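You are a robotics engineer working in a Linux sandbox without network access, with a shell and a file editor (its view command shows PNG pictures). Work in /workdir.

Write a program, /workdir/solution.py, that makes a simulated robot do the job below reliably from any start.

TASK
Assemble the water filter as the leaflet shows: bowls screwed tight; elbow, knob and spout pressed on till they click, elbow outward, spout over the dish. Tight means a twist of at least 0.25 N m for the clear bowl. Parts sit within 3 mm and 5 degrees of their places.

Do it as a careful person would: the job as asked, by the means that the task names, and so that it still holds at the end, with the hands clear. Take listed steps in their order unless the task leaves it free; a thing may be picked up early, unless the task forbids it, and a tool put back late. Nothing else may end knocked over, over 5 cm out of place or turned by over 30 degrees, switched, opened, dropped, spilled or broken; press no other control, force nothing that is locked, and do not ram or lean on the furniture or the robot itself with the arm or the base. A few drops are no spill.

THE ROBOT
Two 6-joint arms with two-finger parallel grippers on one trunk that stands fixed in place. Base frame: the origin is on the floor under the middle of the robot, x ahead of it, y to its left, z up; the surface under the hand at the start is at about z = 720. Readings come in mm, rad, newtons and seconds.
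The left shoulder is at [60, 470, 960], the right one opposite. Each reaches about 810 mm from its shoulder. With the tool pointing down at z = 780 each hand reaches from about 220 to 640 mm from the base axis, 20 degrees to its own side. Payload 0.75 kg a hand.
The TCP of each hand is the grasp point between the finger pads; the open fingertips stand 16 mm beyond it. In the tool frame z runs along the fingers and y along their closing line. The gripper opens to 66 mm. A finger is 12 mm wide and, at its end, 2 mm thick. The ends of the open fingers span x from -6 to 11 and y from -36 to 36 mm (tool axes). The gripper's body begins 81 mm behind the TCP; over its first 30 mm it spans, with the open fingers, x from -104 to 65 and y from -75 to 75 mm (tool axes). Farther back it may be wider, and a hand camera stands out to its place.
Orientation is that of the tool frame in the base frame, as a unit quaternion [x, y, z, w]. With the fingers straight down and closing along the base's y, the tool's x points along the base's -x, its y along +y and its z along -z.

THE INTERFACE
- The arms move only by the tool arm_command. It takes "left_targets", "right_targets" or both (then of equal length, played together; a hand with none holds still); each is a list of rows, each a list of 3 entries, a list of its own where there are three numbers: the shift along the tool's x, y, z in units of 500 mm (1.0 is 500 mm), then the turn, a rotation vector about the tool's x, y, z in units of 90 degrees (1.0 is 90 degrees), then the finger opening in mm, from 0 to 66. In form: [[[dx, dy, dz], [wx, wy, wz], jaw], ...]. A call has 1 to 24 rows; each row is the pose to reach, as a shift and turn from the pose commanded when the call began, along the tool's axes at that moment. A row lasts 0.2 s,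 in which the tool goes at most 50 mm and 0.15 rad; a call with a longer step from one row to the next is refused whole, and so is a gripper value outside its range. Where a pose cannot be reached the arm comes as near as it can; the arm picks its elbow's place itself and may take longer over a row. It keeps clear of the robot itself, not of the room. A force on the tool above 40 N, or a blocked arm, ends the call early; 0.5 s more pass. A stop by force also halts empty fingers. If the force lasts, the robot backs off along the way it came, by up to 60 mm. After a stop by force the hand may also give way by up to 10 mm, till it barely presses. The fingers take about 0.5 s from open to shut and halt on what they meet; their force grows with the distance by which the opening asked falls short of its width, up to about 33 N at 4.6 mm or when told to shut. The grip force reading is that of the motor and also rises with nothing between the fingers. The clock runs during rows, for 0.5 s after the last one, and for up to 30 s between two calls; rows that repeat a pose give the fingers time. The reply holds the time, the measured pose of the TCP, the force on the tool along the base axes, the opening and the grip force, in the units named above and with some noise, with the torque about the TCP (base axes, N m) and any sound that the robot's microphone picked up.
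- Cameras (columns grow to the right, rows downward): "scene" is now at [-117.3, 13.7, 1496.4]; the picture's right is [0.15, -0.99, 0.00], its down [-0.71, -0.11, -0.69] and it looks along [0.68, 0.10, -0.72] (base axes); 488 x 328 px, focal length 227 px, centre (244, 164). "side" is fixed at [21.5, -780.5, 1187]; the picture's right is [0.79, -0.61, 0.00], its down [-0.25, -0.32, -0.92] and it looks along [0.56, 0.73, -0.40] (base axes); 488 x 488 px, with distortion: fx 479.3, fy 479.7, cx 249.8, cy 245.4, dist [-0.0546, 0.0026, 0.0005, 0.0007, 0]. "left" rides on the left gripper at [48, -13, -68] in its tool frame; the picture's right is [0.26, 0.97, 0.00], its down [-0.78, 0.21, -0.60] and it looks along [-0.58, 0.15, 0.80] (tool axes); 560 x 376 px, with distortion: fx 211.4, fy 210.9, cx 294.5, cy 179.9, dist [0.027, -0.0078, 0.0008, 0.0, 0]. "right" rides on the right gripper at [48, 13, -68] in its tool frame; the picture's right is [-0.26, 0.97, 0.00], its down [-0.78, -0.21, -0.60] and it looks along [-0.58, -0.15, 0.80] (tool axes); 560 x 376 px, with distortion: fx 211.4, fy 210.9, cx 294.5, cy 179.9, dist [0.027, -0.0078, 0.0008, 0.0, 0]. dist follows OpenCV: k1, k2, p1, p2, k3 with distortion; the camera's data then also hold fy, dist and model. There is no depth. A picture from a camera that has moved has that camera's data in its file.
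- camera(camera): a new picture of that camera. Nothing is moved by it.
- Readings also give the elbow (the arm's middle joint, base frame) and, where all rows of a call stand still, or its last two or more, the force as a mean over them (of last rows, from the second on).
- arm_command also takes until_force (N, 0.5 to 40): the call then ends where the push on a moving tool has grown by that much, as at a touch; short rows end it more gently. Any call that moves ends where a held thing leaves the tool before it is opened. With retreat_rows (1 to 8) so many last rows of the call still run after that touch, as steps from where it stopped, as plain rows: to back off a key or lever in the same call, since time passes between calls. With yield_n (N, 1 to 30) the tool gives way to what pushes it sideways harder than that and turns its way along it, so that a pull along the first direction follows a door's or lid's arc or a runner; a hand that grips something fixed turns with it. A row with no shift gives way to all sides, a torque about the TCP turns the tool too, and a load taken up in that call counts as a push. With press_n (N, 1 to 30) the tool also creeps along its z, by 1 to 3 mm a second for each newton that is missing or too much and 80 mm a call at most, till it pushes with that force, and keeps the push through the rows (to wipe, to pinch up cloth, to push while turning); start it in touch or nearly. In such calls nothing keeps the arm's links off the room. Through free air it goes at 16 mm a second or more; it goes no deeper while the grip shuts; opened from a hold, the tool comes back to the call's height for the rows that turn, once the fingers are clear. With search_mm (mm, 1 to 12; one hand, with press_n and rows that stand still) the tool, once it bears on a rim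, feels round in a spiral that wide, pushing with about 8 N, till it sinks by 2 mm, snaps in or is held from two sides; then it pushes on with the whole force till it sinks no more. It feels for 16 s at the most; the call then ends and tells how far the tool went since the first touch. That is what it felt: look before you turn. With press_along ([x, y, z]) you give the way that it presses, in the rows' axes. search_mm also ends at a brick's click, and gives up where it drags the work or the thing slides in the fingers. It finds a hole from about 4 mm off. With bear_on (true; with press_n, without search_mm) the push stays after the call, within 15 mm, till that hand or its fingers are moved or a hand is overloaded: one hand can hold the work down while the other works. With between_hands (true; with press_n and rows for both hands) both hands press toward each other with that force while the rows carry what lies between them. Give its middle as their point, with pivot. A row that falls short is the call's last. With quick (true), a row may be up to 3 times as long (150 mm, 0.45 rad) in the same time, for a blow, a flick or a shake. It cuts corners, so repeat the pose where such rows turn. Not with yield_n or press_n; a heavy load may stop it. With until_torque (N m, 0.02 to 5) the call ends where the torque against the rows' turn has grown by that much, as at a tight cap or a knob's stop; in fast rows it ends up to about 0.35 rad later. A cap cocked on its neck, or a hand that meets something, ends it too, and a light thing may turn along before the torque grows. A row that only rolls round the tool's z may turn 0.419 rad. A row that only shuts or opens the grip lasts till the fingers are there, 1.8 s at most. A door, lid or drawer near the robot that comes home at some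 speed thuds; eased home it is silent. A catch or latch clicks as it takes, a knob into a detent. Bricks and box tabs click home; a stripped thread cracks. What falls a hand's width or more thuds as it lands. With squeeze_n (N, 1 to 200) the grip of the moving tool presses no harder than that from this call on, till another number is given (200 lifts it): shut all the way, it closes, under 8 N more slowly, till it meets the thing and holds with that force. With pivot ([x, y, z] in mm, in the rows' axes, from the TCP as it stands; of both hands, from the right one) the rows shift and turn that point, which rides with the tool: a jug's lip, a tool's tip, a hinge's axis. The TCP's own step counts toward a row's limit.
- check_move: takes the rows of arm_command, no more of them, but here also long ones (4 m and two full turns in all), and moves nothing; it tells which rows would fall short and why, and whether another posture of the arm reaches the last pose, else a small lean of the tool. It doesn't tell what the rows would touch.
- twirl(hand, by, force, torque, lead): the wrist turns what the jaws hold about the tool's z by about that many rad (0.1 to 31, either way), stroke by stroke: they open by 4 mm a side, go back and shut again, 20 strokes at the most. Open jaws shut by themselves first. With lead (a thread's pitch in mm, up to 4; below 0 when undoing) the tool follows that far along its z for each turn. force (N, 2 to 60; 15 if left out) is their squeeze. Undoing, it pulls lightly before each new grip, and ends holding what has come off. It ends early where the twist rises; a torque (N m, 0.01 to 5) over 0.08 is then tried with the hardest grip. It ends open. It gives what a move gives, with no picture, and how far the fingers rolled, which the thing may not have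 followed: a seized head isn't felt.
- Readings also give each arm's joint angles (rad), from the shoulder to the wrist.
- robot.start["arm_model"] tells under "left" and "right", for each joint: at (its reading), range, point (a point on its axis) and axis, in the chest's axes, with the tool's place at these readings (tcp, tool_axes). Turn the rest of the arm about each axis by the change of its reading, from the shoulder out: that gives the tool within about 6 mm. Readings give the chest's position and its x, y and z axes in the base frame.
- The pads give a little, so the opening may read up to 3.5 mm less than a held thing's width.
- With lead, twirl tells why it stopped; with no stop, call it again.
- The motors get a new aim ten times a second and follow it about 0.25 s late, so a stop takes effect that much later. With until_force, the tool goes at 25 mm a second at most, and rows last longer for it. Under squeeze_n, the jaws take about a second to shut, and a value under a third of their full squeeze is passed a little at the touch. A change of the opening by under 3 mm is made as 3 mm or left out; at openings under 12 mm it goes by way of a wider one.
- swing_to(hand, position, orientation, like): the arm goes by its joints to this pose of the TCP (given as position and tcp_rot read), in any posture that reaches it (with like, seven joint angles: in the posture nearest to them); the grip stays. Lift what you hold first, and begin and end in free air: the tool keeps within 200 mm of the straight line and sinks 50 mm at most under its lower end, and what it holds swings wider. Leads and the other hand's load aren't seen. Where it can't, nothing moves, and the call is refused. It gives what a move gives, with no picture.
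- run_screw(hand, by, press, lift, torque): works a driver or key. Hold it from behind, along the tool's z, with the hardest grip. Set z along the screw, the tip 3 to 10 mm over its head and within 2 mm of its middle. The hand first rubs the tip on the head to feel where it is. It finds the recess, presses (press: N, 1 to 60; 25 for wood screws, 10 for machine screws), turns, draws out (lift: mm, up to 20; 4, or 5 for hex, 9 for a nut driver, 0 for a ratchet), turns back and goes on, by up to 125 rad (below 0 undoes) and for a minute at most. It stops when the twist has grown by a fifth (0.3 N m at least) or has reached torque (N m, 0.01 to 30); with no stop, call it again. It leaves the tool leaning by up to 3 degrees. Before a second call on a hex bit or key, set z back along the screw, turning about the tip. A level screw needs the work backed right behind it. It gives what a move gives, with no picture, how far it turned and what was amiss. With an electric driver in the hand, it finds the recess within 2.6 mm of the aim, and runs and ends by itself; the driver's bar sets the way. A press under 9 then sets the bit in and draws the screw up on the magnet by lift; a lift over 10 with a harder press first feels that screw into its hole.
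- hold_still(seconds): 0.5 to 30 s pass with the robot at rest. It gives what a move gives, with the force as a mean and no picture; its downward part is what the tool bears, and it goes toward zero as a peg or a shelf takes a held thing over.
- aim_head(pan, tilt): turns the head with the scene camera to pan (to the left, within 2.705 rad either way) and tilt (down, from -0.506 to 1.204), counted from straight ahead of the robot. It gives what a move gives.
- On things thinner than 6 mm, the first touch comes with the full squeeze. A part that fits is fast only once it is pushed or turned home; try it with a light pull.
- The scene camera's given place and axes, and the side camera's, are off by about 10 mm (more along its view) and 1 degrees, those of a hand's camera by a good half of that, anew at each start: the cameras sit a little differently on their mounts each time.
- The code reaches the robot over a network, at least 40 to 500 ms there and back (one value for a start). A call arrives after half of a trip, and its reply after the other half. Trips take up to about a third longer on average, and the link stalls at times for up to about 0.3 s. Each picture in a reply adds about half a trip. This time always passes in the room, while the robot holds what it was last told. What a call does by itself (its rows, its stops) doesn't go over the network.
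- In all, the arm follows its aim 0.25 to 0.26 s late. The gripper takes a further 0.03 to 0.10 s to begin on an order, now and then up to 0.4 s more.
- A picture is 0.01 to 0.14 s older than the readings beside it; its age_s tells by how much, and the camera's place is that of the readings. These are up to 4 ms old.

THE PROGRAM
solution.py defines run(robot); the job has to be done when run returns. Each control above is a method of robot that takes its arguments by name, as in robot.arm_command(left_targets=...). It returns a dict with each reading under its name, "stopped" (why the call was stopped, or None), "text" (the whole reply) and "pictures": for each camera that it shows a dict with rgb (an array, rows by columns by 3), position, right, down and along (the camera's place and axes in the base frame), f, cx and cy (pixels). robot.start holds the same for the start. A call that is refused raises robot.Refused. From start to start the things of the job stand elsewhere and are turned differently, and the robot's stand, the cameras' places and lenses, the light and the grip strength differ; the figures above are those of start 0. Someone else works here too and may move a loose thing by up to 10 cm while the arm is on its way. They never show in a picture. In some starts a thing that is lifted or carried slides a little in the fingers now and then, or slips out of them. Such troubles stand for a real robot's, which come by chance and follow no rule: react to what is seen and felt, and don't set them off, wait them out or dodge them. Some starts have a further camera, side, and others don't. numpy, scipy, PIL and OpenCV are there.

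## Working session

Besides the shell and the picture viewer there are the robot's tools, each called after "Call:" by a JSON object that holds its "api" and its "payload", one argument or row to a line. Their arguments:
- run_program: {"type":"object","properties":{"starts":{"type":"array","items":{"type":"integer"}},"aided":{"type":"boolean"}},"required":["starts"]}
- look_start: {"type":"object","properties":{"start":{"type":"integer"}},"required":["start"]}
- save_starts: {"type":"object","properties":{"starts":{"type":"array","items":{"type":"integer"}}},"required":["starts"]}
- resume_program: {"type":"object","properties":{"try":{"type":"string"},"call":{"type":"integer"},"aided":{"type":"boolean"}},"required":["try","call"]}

Start 0 reads:
clock: 0.0
left_position: [316.6, 158.2, 1058.8]
left_tcp_rot: [0.002, 1.0, 0.009, -0.007]
left_wrist_force: [-0.5, -0.5, -0.3]
left_moment: [0.02, 0.0, 0.02]
left_width: 65.9
left_grasp_force: 0.1
left_joint angles: [0.881, 0.168, 0.0, 1.363, 0.0, 1.635, 0.878]
left_elbow: [129.1, 386.1, 1246.1]
right_position: [331.3, -121.3, 1033.2]
right_tcp_rot: [-0.002, 1.0, -0.009, -0.007]
right_wrist_force: [0.0, -0.4, 0.5]
right_moment: [0.01, -0.01, -0.03]
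right_width: 65.9
right_grasp_force: 0.0
right_joint angles: [0.909, 0.304, 0.0, 1.253, 0.002, 1.607, 0.904]
right_elbow: [149.9, -353.8, 1229.0]
chest position: [0.1, 0.1, 960.1]
chest axes: [[1.0, 0.0, 0.0], [0.0, 1.0, 0.0], [0.0, 0.0, 1.0]]
head pan, tilt: [0.152, 0.808]
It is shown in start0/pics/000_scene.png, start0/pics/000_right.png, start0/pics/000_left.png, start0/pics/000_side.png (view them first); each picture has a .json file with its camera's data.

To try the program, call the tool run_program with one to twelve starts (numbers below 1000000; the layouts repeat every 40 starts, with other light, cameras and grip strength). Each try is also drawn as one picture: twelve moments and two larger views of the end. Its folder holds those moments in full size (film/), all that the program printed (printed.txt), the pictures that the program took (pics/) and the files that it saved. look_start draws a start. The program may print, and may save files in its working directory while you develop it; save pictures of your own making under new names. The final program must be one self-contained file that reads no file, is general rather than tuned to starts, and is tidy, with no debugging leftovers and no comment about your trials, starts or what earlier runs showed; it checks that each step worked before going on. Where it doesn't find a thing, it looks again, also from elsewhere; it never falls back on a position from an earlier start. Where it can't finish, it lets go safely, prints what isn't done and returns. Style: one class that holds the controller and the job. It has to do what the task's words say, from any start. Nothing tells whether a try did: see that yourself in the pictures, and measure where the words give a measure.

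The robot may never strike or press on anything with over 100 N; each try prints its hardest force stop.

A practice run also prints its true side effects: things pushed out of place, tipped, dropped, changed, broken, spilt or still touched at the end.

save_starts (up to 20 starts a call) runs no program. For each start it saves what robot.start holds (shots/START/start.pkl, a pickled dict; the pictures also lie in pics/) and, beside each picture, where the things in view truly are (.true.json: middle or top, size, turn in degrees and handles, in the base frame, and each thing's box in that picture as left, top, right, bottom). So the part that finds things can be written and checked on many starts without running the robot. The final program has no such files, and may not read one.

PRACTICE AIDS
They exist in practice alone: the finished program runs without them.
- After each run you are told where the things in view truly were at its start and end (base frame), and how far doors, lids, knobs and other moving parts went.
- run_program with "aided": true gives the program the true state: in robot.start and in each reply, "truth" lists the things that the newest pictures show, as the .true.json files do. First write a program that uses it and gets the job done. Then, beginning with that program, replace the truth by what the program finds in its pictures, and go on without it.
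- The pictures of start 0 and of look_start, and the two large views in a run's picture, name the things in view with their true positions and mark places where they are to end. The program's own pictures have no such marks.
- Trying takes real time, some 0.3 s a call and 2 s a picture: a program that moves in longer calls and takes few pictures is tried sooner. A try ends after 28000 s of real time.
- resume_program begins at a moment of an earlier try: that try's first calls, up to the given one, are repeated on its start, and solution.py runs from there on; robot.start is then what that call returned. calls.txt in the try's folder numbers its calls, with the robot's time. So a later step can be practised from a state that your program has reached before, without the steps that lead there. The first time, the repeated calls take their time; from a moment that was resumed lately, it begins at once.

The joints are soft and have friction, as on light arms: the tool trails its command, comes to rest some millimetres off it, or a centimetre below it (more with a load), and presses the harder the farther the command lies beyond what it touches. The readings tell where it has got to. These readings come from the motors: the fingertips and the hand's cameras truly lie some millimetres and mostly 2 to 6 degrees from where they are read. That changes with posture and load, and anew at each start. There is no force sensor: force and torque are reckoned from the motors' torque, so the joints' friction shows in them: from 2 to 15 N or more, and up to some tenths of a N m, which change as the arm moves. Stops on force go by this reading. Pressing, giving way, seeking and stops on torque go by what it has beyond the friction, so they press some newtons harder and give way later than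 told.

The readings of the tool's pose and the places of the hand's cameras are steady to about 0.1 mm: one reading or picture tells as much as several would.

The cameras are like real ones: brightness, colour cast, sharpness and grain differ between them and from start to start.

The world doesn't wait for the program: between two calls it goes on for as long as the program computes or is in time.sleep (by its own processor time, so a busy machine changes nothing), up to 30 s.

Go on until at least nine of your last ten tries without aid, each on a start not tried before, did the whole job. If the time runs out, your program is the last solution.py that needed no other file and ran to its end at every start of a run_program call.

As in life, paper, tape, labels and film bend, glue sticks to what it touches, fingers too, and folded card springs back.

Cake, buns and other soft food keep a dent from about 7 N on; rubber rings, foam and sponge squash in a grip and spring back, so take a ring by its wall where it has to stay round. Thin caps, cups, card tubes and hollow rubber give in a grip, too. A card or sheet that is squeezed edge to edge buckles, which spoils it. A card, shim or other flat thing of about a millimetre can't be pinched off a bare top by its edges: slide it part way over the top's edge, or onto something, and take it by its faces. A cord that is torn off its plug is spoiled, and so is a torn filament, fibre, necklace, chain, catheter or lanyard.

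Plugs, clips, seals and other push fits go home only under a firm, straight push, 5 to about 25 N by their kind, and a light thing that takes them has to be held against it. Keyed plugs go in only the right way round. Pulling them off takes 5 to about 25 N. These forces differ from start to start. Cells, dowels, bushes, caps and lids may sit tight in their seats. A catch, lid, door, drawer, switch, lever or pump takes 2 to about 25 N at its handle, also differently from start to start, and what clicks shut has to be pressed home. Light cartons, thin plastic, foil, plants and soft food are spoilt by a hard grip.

```bash
cd /workdir; ls -laR . | head -50; for f in start0/pics/*.json; do echo $f; cat $f; echo; done; nproc; free -g; python3 -V
```

```text
.:
total 16
drwxr-xr-x  4 agent agent 4096 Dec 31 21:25 .
drwxr-xr-x 22 root  root  4096 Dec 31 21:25 ..
drwxr-xr-x  2 agent agent 4096 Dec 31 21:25 pics
drwxr-xr-x  3 agent agent 4096 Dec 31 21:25 start0

./pics:
total 8
drwxr-xr-x 2 agent agent 4096 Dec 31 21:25 .
drwxr-xr-x 4 agent agent 4096 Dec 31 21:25 ..

./start0:
total 12
drwxr-xr-x 3 agent agent 4096 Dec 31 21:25 .
drwxr-xr-x 4 agent agent 4096 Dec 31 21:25 ..
drwxr-xr-x 2 agent agent 4096 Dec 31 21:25 pics

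./start0/pics:
total 1164
drwxr-xr-x 2 agent agent   4096 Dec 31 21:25 .
drwxr-xr-x 3 agent agent   4096 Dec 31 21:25 ..
-rw-r--r-- 1 agent agent    270 Jan  1  1970 000_left.json
-rw-r--r-- 1 agent agent 334003 Jan  1  1970 000_left.png
-rw-r--r-- 1 agent agent    271 Jan  1  1970 000_right.json
-rw-r--r-- 1 agent agent 265304 Jan  1  1970 000_right.png
-rw-r--r-- 1 agent agent    195 Jan  1  1970 000_scene.json
-rw-r--r-- 1 agent agent 262678 Jan  1  1970 000_scene.png
-rw-r--r-- 1 agent agent    274 Jan  1  1970 000_side.json
-rw-r--r-- 1 agent agent 298540 Jan  1  1970 000_side.png
start0/pics/000_left.json
{"position": [271.1, 145.4, 1126.4], "right": [-0.2553, 0.9667, 0.0204], "down": [0.7838, 0.1946, 0.5897], "along": [0.5661, 0.1665, -0.8074], "f": 211.4, "cx": 294.5, "cy": 179.9, "fy": 210.9, "dist": [0.027, -0.0078, 0.0008, 0.0, 0], "model": "radial", "age_s": 0.037}
start0/pics/000_right.json
{"position": [283.6, -107.2, 1101.5], "right": [0.2503, 0.9679, -0.0197], "down": [0.7849, -0.191, 0.5895], "along": [0.5668, -0.163, -0.8075], "f": 211.4, "cx": 294.5, "cy": 179.9, "fy": 210.9, "dist": [0.027, -0.0078, 0.0008, 0.0, 0], "model": "radial", "age_s": 0.042}
start0/pics/000_scene.json
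{"position": [-117.3, 13.7, 1496.4], "right": [0.1516, -0.9884, 0.0], "down": [-0.714, -0.1095, -0.6915], "along": [0.6835, 0.1049, -0.7224], "f": 227.1, "cx": 244.0, "cy": 164.0, "age_s": 0.016}
start0/pics/000_side.json
{"position": [21.5, -780.5, 1187.0], "right": [0.7918, -0.6107, 0.0], "down": [-0.2451, -0.3178, -0.9159], "along": [0.5594, 0.7253, -0.4014], "f": 479.3, "cx": 249.8, "cy": 245.4, "fy": 479.7, "dist": [-0.0546, 0.0026, 0.0005, 0.0007, 0], "model": "radial", "age_s": 0.107}
2
               total        used        free      shared  buff/cache   available
Mem:               3           0           3           0           0           3
Swap:              0           0           0
Python 3.13.15
```

View /workdir/start0/pics/000_scene.png

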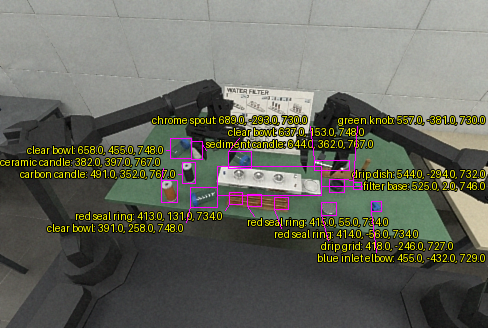

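View /workdir/start0/pics/000_right.png

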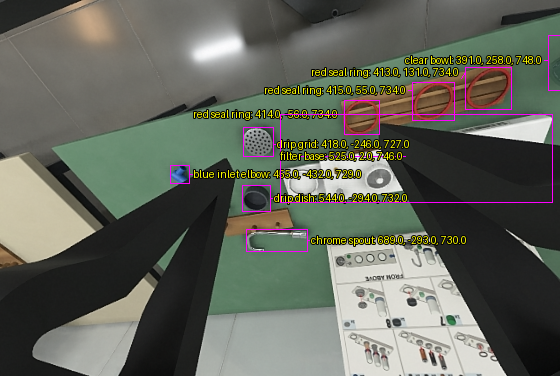

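View /workdir/start0/pics/000_left.png

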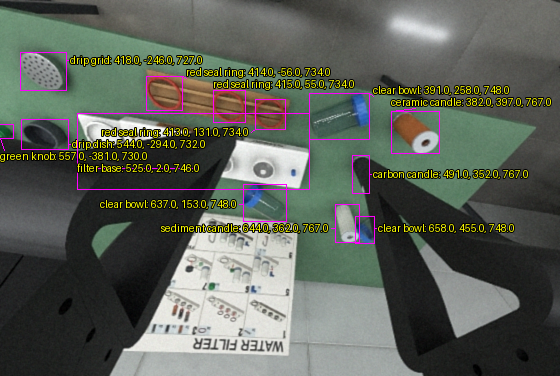

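View /workdir/start0/pics/000_side.png

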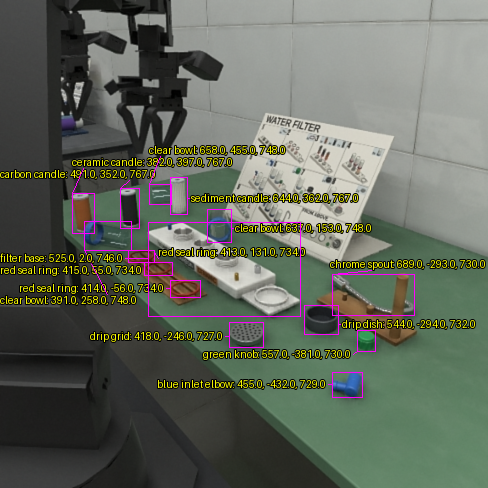

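Call:
{"api": "save_starts", "payload": {
  "starts": [0,1,2,3,4,5,6,7,8,9,10,11,12,13,14,15,16,17,18,19]
}}

```text
shots/0: start.pkl, pics/000_scene.true.json, pics/000_right.true.json, pics/000_left.true.json, pics/000_side.true.json
shots/1: start.pkl, pics/000_scene.true.json, pics/000_right.true.json, pics/000_left.true.json, pics/000_side.true.json
shots/2: start.pkl, pics/000_scene.true.json, pics/000_right.true.json, pics/000_left.true.json, pics/000_side.true.json
shots/3: start.pkl, pics/000_scene.true.json, pics/000_right.true.json, pics/000_left.true.json, pics/000_side.true.json
shots/4: start.pkl, pics/000_scene.true.json, pics/000_right.true.json, pics/000_left.true.json, pics/000_side.true.json
shots/5: start.pkl, pics/000_scene.true.json, pics/000_right.true.json, pics/000_left.true.json, pics/000_side.true.json
shots/6: start.pkl, pics/000_scene.true.json, pics/000_right.true.json, pics/000_left.true.json, pics/000_side.true.json
shots/7: start.pkl, pics/000_scene.true.json, pics/000_right.true.json, pics/000_left.true.json, pics/000_side.true.json
shots/8: start.pkl, pics/000_scene.true.json, pics/000_right.true.json, pics/000_left.true.json, pics/000_side.true.json
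shots/9: start.pkl, pics/000_scene.true.json, pics/000_right.true.json, pics/000_left.true.json, pics/000_side.true.json
shots/10: start.pkl, pics/000_scene.true.json, pics/000_right.true.json, pics/000_left.true.json, pics/000_side.true.json
shots/11: start.pkl, pics/000_scene.true.json, pics/000_right.true.json, pics/000_left.true.json, pics/000_side.true.json
shots/12: start.pkl, pics/000_scene.true.json, pics/000_right.true.json, pics/000_left.true.json, pics/000_side.true.json
shots/13: start.pkl, pics/000_scene.true.json, pics/000_right.true.json, pics/000_left.true.json, pics/000_side.true.json
shots/14: start.pkl, pics/000_scene.true.json, pics/000_right.true.json, pics/000_left.true.json, pics/000_side.true.json
shots/15: start.pkl, pics/000_scene.true.json, pics/000_right.true.json, pics/000_left.true.json, pics/000_side.true.json
shots/16: start.pkl, pics/000_scene.true.json, pics/000_right.true.json, pics/000_left.true.json, pics/000_side.true.json
shots/17: start.pkl, pics/000_scene.true.json, pics/000_right.true.json, pics/000_left.true.json, pics/000_side.true.json
shots/18: start.pkl, pics/000_scene.true.json, pics/000_right.true.json, pics/000_left.true.json, pics/000_side.true.json
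shots/19: start.pkl, pics/000_scene.true.json, pics/000_right.true.json, pics/000_left.true.json, pics/000_side.true.json
```

Call:
{"api": "save_starts", "payload": {
  "starts": [20,21,22,23,24,25,26,27,28,29,30,31,32,33,34,35,36,37,38,39]
}}

```text
shots/20: start.pkl, pics/000_scene.true.json, pics/000_right.true.json, pics/000_left.true.json, pics/000_side.true.json
shots/21: start.pkl, pics/000_scene.true.json, pics/000_right.true.json, pics/000_left.true.json, pics/000_side.true.json
shots/22: start.pkl, pics/000_scene.true.json, pics/000_right.true.json, pics/000_left.true.json, pics/000_side.true.json
shots/23: start.pkl, pics/000_scene.true.json, pics/000_right.true.json, pics/000_left.true.json, pics/000_side.true.json
shots/24: start.pkl, pics/000_scene.true.json, pics/000_right.true.json, pics/000_left.true.json, pics/000_side.true.json
shots/25: start.pkl, pics/000_scene.true.json, pics/000_right.true.json, pics/000_left.true.json, pics/000_side.true.json
shots/26: start.pkl, pics/000_scene.true.json, pics/000_right.true.json, pics/000_left.true.json, pics/000_side.true.json
shots/27: start.pkl, pics/000_scene.true.json, pics/000_right.true.json, pics/000_left.true.json, pics/000_side.true.json
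shots/28: start.pkl, pics/000_scene.true.json, pics/000_right.true.json, pics/000_left.true.json, pics/000_side.true.json
shots/29: start.pkl, pics/000_scene.true.json, pics/000_right.true.json, pics/000_left.true.json, pics/000_side.true.json
shots/30: start.pkl, pics/000_scene.true.json, pics/000_right.true.json, pics/000_left.true.json, pics/000_side.true.json
shots/31: start.pkl, pics/000_scene.true.json, pics/000_right.true.json, pics/000_left.true.json, pics/000_side.true.json
shots/32: start.pkl, pics/000_scene.true.json, pics/000_right.true.json, pics/000_left.true.json, pics/000_side.true.json
shots/33: start.pkl, pics/000_scene.true.json, pics/000_right.true.json, pics/000_left.true.json, pics/000_side.true.json
shots/34: start.pkl, pics/000_scene.true.json, pics/000_right.true.json, pics/000_left.true.json, pics/000_side.true.json
shots/35: start.pkl, pics/000_scene.true.json, pics/000_right.true.json, pics/000_left.true.json, pics/000_side.true.json
shots/36: start.pkl, pics/000_scene.true.json, pics/000_right.true.json, pics/000_left.true.json, pics/000_side.true.json
shots/37: start.pkl, pics/000_scene.true.json, pics/000_right.true.json, pics/000_left.true.json, pics/000_side.true.json
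shots/38: start.pkl, pics/000_scene.true.json, pics/000_right.true.json, pics/000_left.true.json, pics/000_side.true.json
shots/39: start.pkl, pics/000_scene.true.json, pics/000_right.true.json, pics/000_left.true.json, pics/000_side.true.json
```

```bash
cd /workdir; ls -R shots/0; cat shots/0/pics/000_scene.true.json; python3 -c "
import pickle
d=pickle.load(open('shots/0/start.pkl','rb'))
for k,v in d.items():
    if k=='pictures':
        for c,p in v.items(): print(c,{a:(b if a!='rgb' else b.shape) for a,b in p.items()})
    else: print(k,v)
"; pip list 2>/dev/null
```

```text
shots/0:
pics
start.pkl

shots/0/pics:
000_left.json
000_left.png
000_left.true.json
000_right.json
000_right.png
000_right.true.json
000_scene.json
000_scene.png
000_scene.true.json
000_side.json
000_side.png
000_side.true.json
{"time_s": 0.0, "things": [{"name": "red seal ring", "centre": [413.0, 131.0, 734.0], "size": [58.0, 58.0, 4.0], "yaw": -87.0, "tilt": 0, "foot_top_z": [732.0, 736.0], "box": [229, 192, 242, 204]}, {"name": "sediment candle", "centre": [644.0, 362.0, 767.0], "size": [41.0, 41.0, 95.0], "yaw": -2.0, "tilt": 0, "foot_top_z": [720.0, 815.0], "box": [191, 141, 202, 159]}, {"name": "red seal ring", "centre": [415.0, 55.0, 734.0], "size": [58.0, 58.0, 4.0], "yaw": -94.0, "tilt": 0, "foot_top_z": [732.0, 736.0], "box": [247, 194, 261, 206]}, {"name": "carbon candle", "centre": [491.0, 352.0, 767.0], "size": [41.0, 41.0, 95.0], "yaw": 129.0, "tilt": 0, "foot_top_z": [720.0, 815.0], "box": [182, 162, 195, 183]}, {"name": "red seal ring", "centre": [414.0, -56.0, 734.0], "size": [58.0, 58.0, 4.0], "yaw": -86.0, "tilt": 0, "foot_top_z": [732.0, 736.0], "box": [274, 197, 288, 209]}, {"name": "ceramic candle", "centre": [382.0, 397.0, 767.0], "size": [41.0, 41.0, 95.0], "yaw": -106.0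, "tilt": 0, "foot_top_z": [720.0, 815.0], "box": [161, 180, 177, 202]}, {"name": "drip dish", "centre": [544.0, -294.0, 732.0], "size": [56.0, 56.0, 24.0], "yaw": -94.0, "tilt": 0, "foot_top_z": [720.0, 744.0], "box": [329, 179, 344, 192]}, {"name": "drip grid", "centre": [418.0, -246.0, 727.0], "size": [56.0, 56.0, 14.0], "yaw": -118.0, "tilt": 0, "foot_top_z": [720.0, 734.0], "box": [321, 202, 336, 215]}, {"name": "clear bowl", "centre": [391.0, 258.0, 748.0], "size": [58.0, 58.0, 99.0], "yaw": -57.0, "tilt": 92, "foot_top_z": [717.0, 779.0], "box": [190, 187, 217, 207]}, {"name": "clear bowl", "centre": [658.0, 455.0, 748.0], "size": [58.0, 58.0, 99.0], "yaw": 155.0, "tilt": 92, "foot_top_z": [717.0, 779.0], "box": [170, 138, 191, 158]}, {"name": "clear bowl", "centre": [637.0, 153.0, 748.0], "size": [58.0, 58.0, 99.0], "yaw": 56.0, "tilt": 92, "foot_top_z": [717.0, 779.0], "box": [228, 151, 251, 168]}, {"name": "blue inlet elbow", "centre": [455.0, -432.0, 729.0], "size": [36.0, 19.0, 34.0], "yaw": -60.0, "tilt": 92, "foot_top_z": [717.0, 740.0], "box": [371, 201, 381, 211]}, {"name": "green knob", "centre": [557.0, -381.0, 730.0], "size": [28.0, 28.0, 21.0], "yaw": 80.0, "tilt": 0, "foot_top_z": [720.0, 741.0], "box": [353, 182, 361, 189]}, {"name": "chrome spout", "centre": [689.0, -293.0, 730.0], "size": [90.0, 42.0, 157.0], "yaw": -14.0, "tilt": 89, "foot_top_z": [698.0, 762.0], "box": [314, 160, 349, 170]}, {"name": "filter base", "centre": [525.0, 2.0, 746.0], "size": [447.0, 100.0, 52.0], "yaw": -90.0, "tilt": 0, "foot_top_z": [720.0, 772.0], "box": [217, 166, 321, 195]}]}stopped None
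text clock: 0.0
left_position: [316.6, 158.2, 1058.8]
left_tcp_rot: [0.002, 1.0, 0.009, -0.007]
left_wrist_force: [-0.5, -0.5, -0.3]
left_moment: [0.02, 0.0, 0.02]
left_width: 65.9
left_grasp_force: 0.1
left_joint angles: [0.881, 0.168, 0.0, 1.363, 0.0, 1.635, 0.878]
left_elbow: [129.1, 386.1, 1246.1]
right_position: [331.3, -121.3, 1033.2]
right_tcp_rot: [-0.002, 1.0, -0.009, -0.007]
right_wrist_force: [0.0, -0.4, 0.5]
right_moment: [0.01, -0.01, -0.03]
right_width: 65.9
right_grasp_force: 0.0
right_joint angles: [0.909, 0.304, 0.0, 1.253, 0.002, 1.607, 0.904]
right_elbow: [149.9, -353.8, 1229.0]
chest position: [0.1, 0.1, 960.1]
chest axes: [[1.0, 0.0, 0.0], [0.0, 1.0, 0.0], [0.0, 0.0, 1.0]]
head pan, tilt: [0.152, 0.808]
clock 0.0
left_position [316.6, 158.2, 1058.8]
left_tcp_rot [0.002, 1.0, 0.009, -0.007]
left_wrist_force [-0.5, -0.5, -0.3]
left_moment [0.02, 0.0, 0.02]
left_width 65.9
left_grasp_force 0.1
left_joint angles [0.881, 0.168, 0.0, 1.363, 0.0, 1.635, 0.878]
left_elbow [129.1, 386.1, 1246.1]
right_position [331.3, -121.3, 1033.2]
right_tcp_rot [-0.002, 1.0, -0.009, -0.007]
right_wrist_force [0.0, -0.4, 0.5]
right_moment [0.01, -0.01, -0.03]
right_width 65.9
right_grasp_force 0.0
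right_joint angles [0.909, 0.304, 0.0, 1.253, 0.002, 1.607, 0.904]
right_elbow [149.9, -353.8, 1229.0]
chest position [0.1, 0.1, 960.1]
chest axes [[1.0, 0.0, 0.0], [0.0, 1.0, 0.0], [0.0, 0.0, 1.0]]
head pan, tilt [0.152, 0.808]
scene {'position': array([-117.3,   13.7, 1496.4]), 'right': array([ 0.1516, -0.9884,  0.    ]), 'down': array([-0.714 , -0.1095, -0.6915]), 'along': array([ 0.6835,  0.1049, -0.7224]), 'f': 227.1, 'cx': 244.0, 'cy': 164.0, 'age_s': 0.016, 'rgb': (328, 488, 3)}
right {'position': array([ 283.6, -107.2, 1101.5]), 'right': array([ 0.2503,  0.9679, -0.0197]), 'down': array([ 0.7849, -0.191 ,  0.5895]), 'along': array([ 0.5668, -0.163 , -0.8075]), 'f': 211.4, 'cx': 294.5, 'cy': 179.9, 'fy': 210.9, 'dist': array([ 0.027 , -0.0078,  0.0008,  0.    ,  0.    ]), 'model': 'radial', 'age_s': 0.042, 'rgb': (376, 560, 3)}
left {'position': array([ 271.1,  145.4, 1126.4]), 'right': array([-0.2553,  0.9667,  0.0204]), 'down': array([0.7838, 0.1946, 0.5897]), 'along': array([ 0.5661,  0.1665, -0.8074]), 'f': 211.4, 'cx': 294.5, 'cy': 179.9, 'fy': 210.9, 'dist': array([ 0.027 , -0.0078,  0.0008,  0.    ,  0.    ]), 'model': 'radial', 'age_s': 0.037, 'rgb': (376, 560, 3)}
side {'position': array([  21.5, -780.5, 1187. ]), 'right': array([ 0.7918, -0.6107,  0.    ]), 'down': array([-0.2451, -0.3178, -0.9159]), 'along': array([ 0.5594,  0.7253, -0.4014]), 'f': 479.3, 'cx': 249.8, 'cy': 245.4, 'fy': 479.7, 'dist': array([-0.0546,  0.0026,  0.0005,  0.0007,  0.    ]), 'model': 'radial', 'age_s': 0.107, 'rgb': (488, 488, 3)}
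arm_model {'left': {'at': [0.88226, 0.16703, 0.0, 1.36223, 0.0007, 1.6352, 0.87842], 'range': [[-3.05433, 3.05433], [-1.81514, 1.22173], [0.0, 0.0], [0.03491, 3.10669], [-3.05433, 3.05433], [-1.8326, 2.19911], [-3.05433, 3.05433]], 'point': [[60.0, 470.0, -48.0], [60.0, 470.0, 0.0], [60.0, 470.0, 0.0], [129.0, 386.2, 285.9], [256.0, 231.9, 294.2], [319.5, 154.7, 298.4], [317.9, 156.5, 193.7]], 'axis': [[0.0, 0.0, -1.0], [0.7721, 0.6355, 0.0], [0.0, 0.0, 0.0], [0.7721, 0.6355, 0.0], [-0.6349, 0.7715, -0.0415], [0.7721, 0.6355, -0.0006], [0.015, -0.0172, 0.9997]], 'slides': [False, False, False, False, False, False, False], 'tcp': [316.6, 158.2, 98.7], 'tool_axes': [[-0.9999, 0.0028, 0.0143], [0.0031, 0.9998, 0.0172], [-0.0142, 0.0172, -0.9998]]}, 'right': {'at': [0.90897, 0.30334, 0.0, 1.2528, 0.00122, 1.60815, 0.90443], 'range': [[-3.05433, 3.05433], [-1.81514, 1.22173], [0.0, 0.0], [0.03491, 3.10669], [-3.05433, 3.05433], [-1.8326, 2.19911], [-3.05433, 3.05433]], 'point': [[60.0, -470.0, -48.1], [60.0, -470.0, 0.0], [60.0, -470.0, 0.0], [150.0, -354.5, 268.5], [272.9, -196.7, 271.4], [334.4, -117.9, 272.9], [332.8, -119.6, 168.2]], 'axis': [[0.0, 0.0, 1.0], [-0.7888, 0.6146, 0.0], [0.0, 0.0, 0.0], [-0.7888, 0.6146, 0.0], [0.6146, 0.7887, 0.0146], [-0.7888, 0.6146, 0.0013], [-0.0149, -0.0171, -0.9997]], 'slides': [False, False, False, False, False, False, False], 'tcp': [331.5, -121.3, 73.2], 'tool_axes': [[-0.9999, -0.0035, 0.0142], [-0.0037, 0.9998, -0.017], [-0.0141, -0.0171, -0.9998]]}}
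```

```bash
cd /workdir; mkdir -p tmp; python3 -c "
from PIL import Image
im=Image.open('shots/0/pics/000_side.png').crop((50,100,450,420)).resize((1600,1280),Image.LANCZOS); im.save('tmp/a.png')
im=Image.open('shots/0/pics/000_left.png').resize((1680,1128),Image.LANCZOS); im.save('tmp/b.png')
im=Image.open('shots/0/pics/000_right.png').resize((1680,1128),Image.LANCZOS); im.save('tmp/c.png')
"
```

```text
(no output)
```

View /workdir/tmp/a.png

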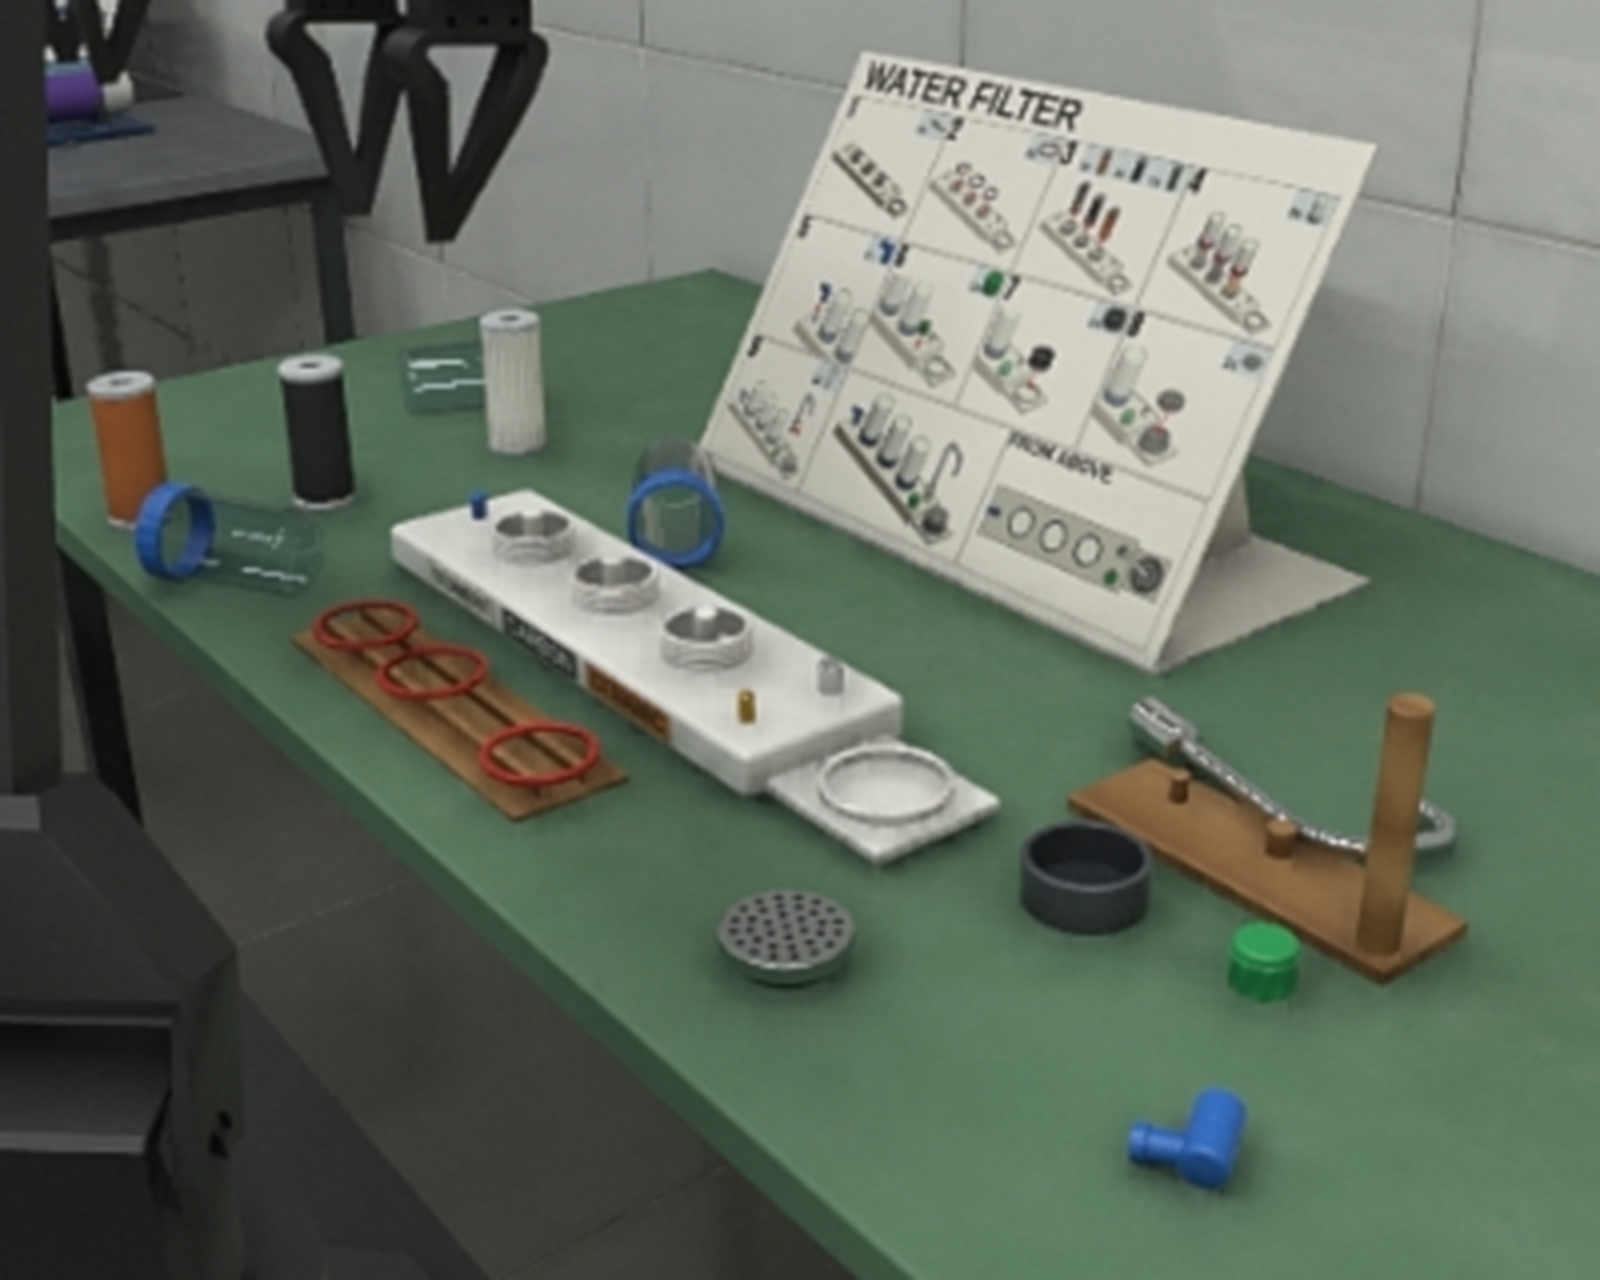

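View /workdir/tmp/b.png

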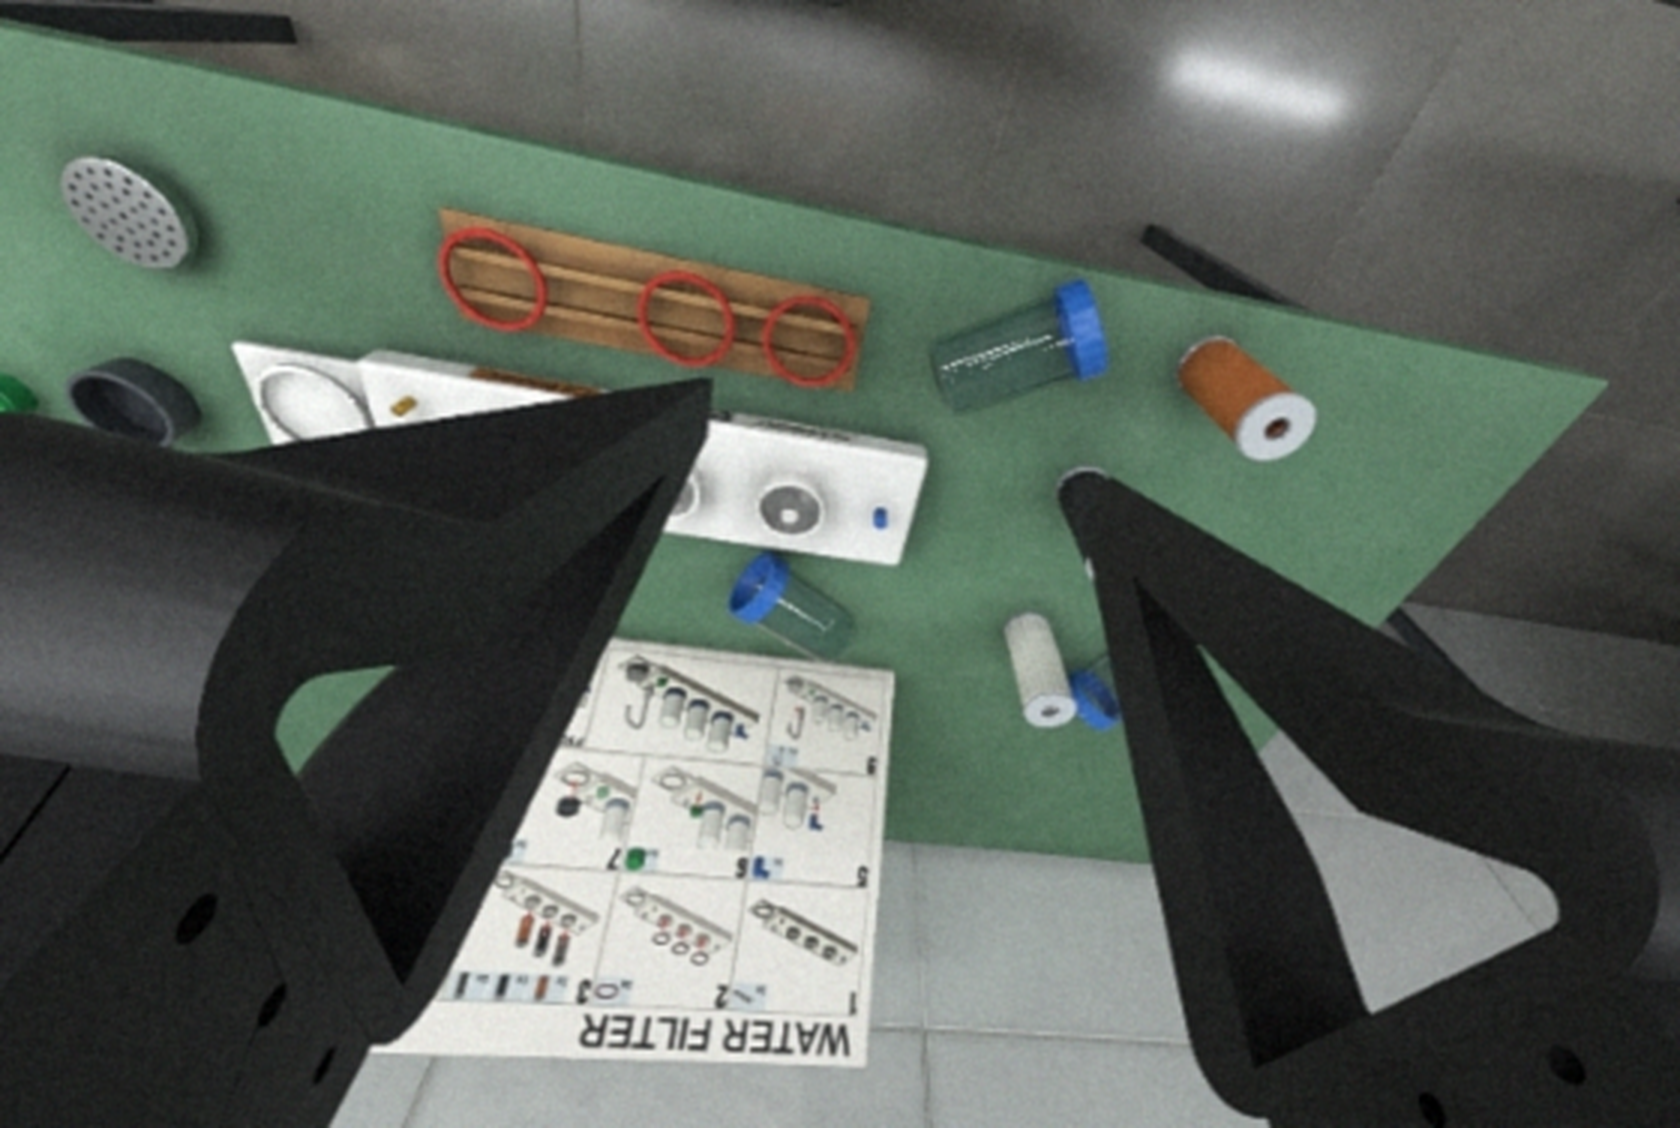

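View /workdir/tmp/c.png

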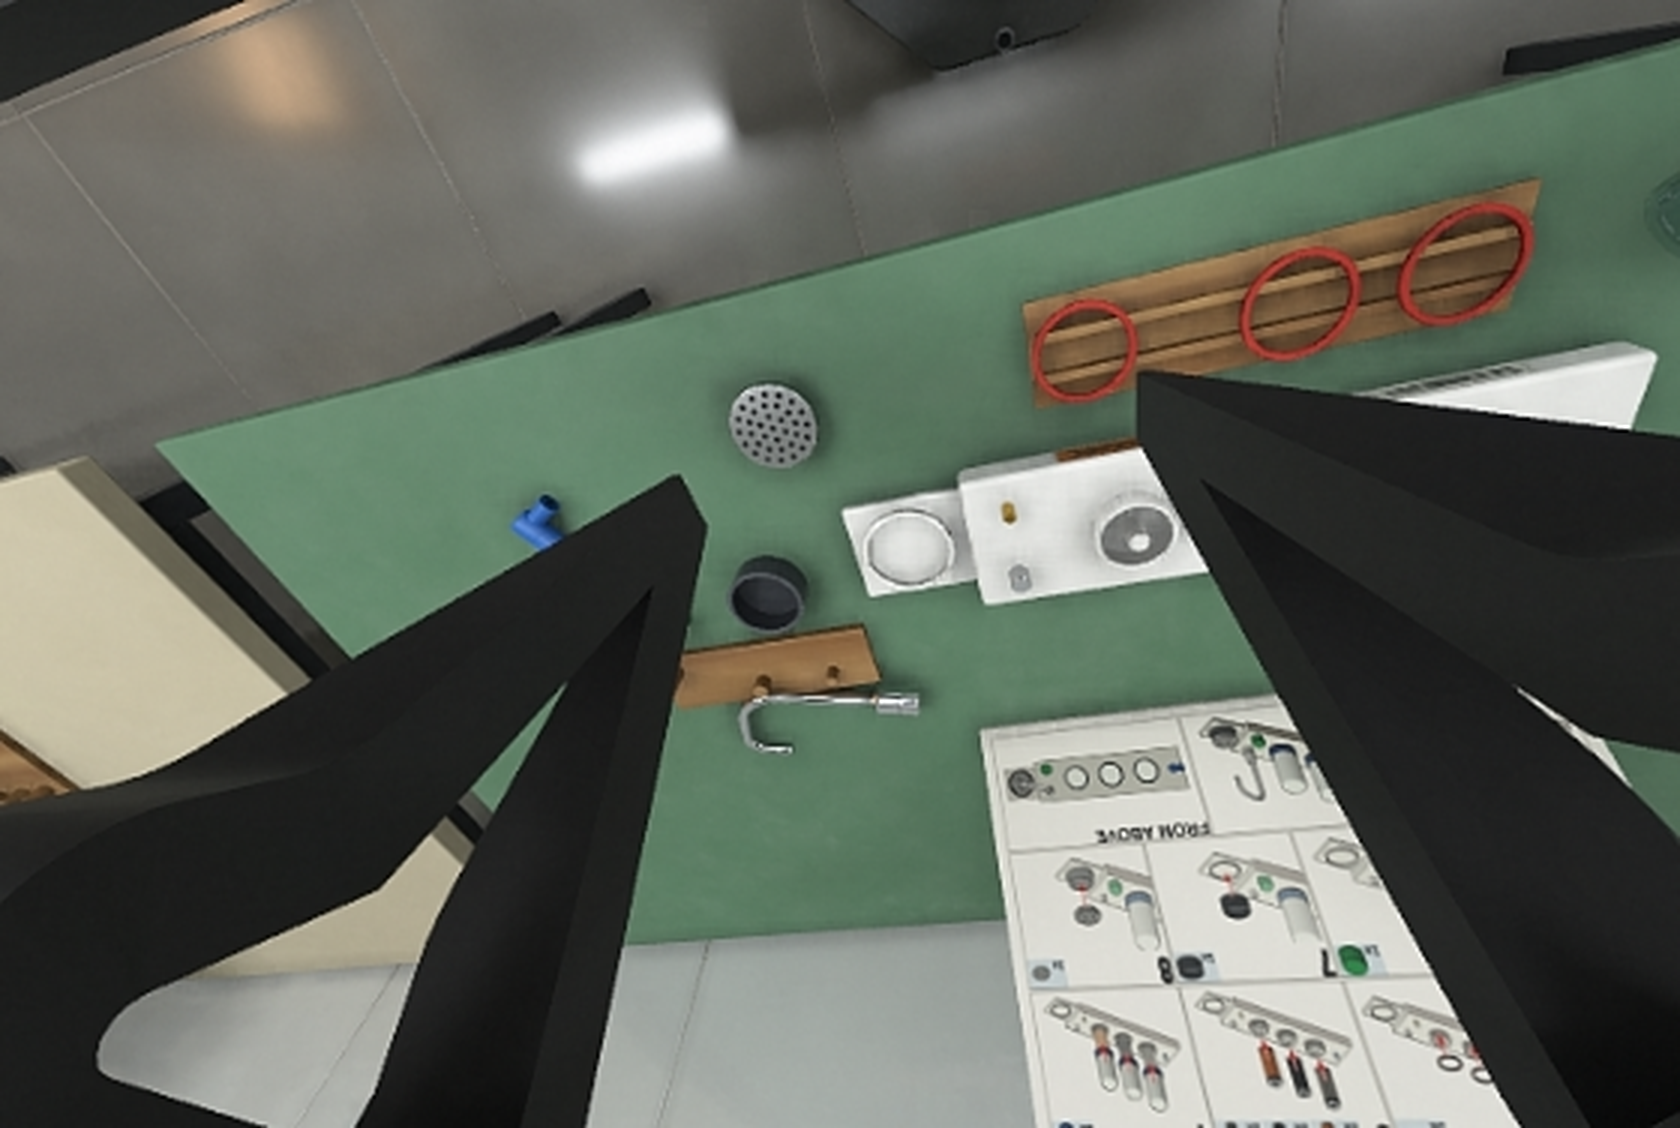

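Call:
{"api": "look_start", "payload": {
  "start": 1
}}

```text
clock: 0.0
left_position: [318.2, 334.5, 1059.2]
left_tcp_rot: [0.001, 1.0, 0.004, -0.007]
left_wrist_force: [-0.2, 0.8, 0.0]
left_moment: [0.02, -0.02, 0.0]
left_width: 65.9
left_grasp_force: 0.0
left_joint angles: [0.483, -0.211, 0.0, 1.805, 0.0, 1.566, 0.482]
left_elbow: [56.0, 472.0, 1266.1]
right_position: [286.4, -19.1, 1003.8]
right_tcp_rot: [-0.004, 1.0, -0.011, -0.006]
right_wrist_force: [-0.2, -0.5, 0.3]
right_moment: [0.01, 0.0, 0.04]
right_width: 65.9
right_grasp_force: 0.0
right_joint angles: [1.105, 0.562, 0.0, 0.939, 0.002, 1.665, 1.098]
right_elbow: [154.0, -282.0, 1181.9]
chest position: [-0.1, 0.1, 959.9]
chest axes: [[1.0, 0.0, 0.0], [0.0, 1.0, 0.0], [0.0, 0.0, 1.0]]
head pan, tilt: [0.007, 0.901]
pictures: runs/003_start1/pics/000_scene.png, runs/003_start1/pics/000_right.png, runs/003_start1/pics/000_left.png, runs/003_start1/pics/000_side.png
```

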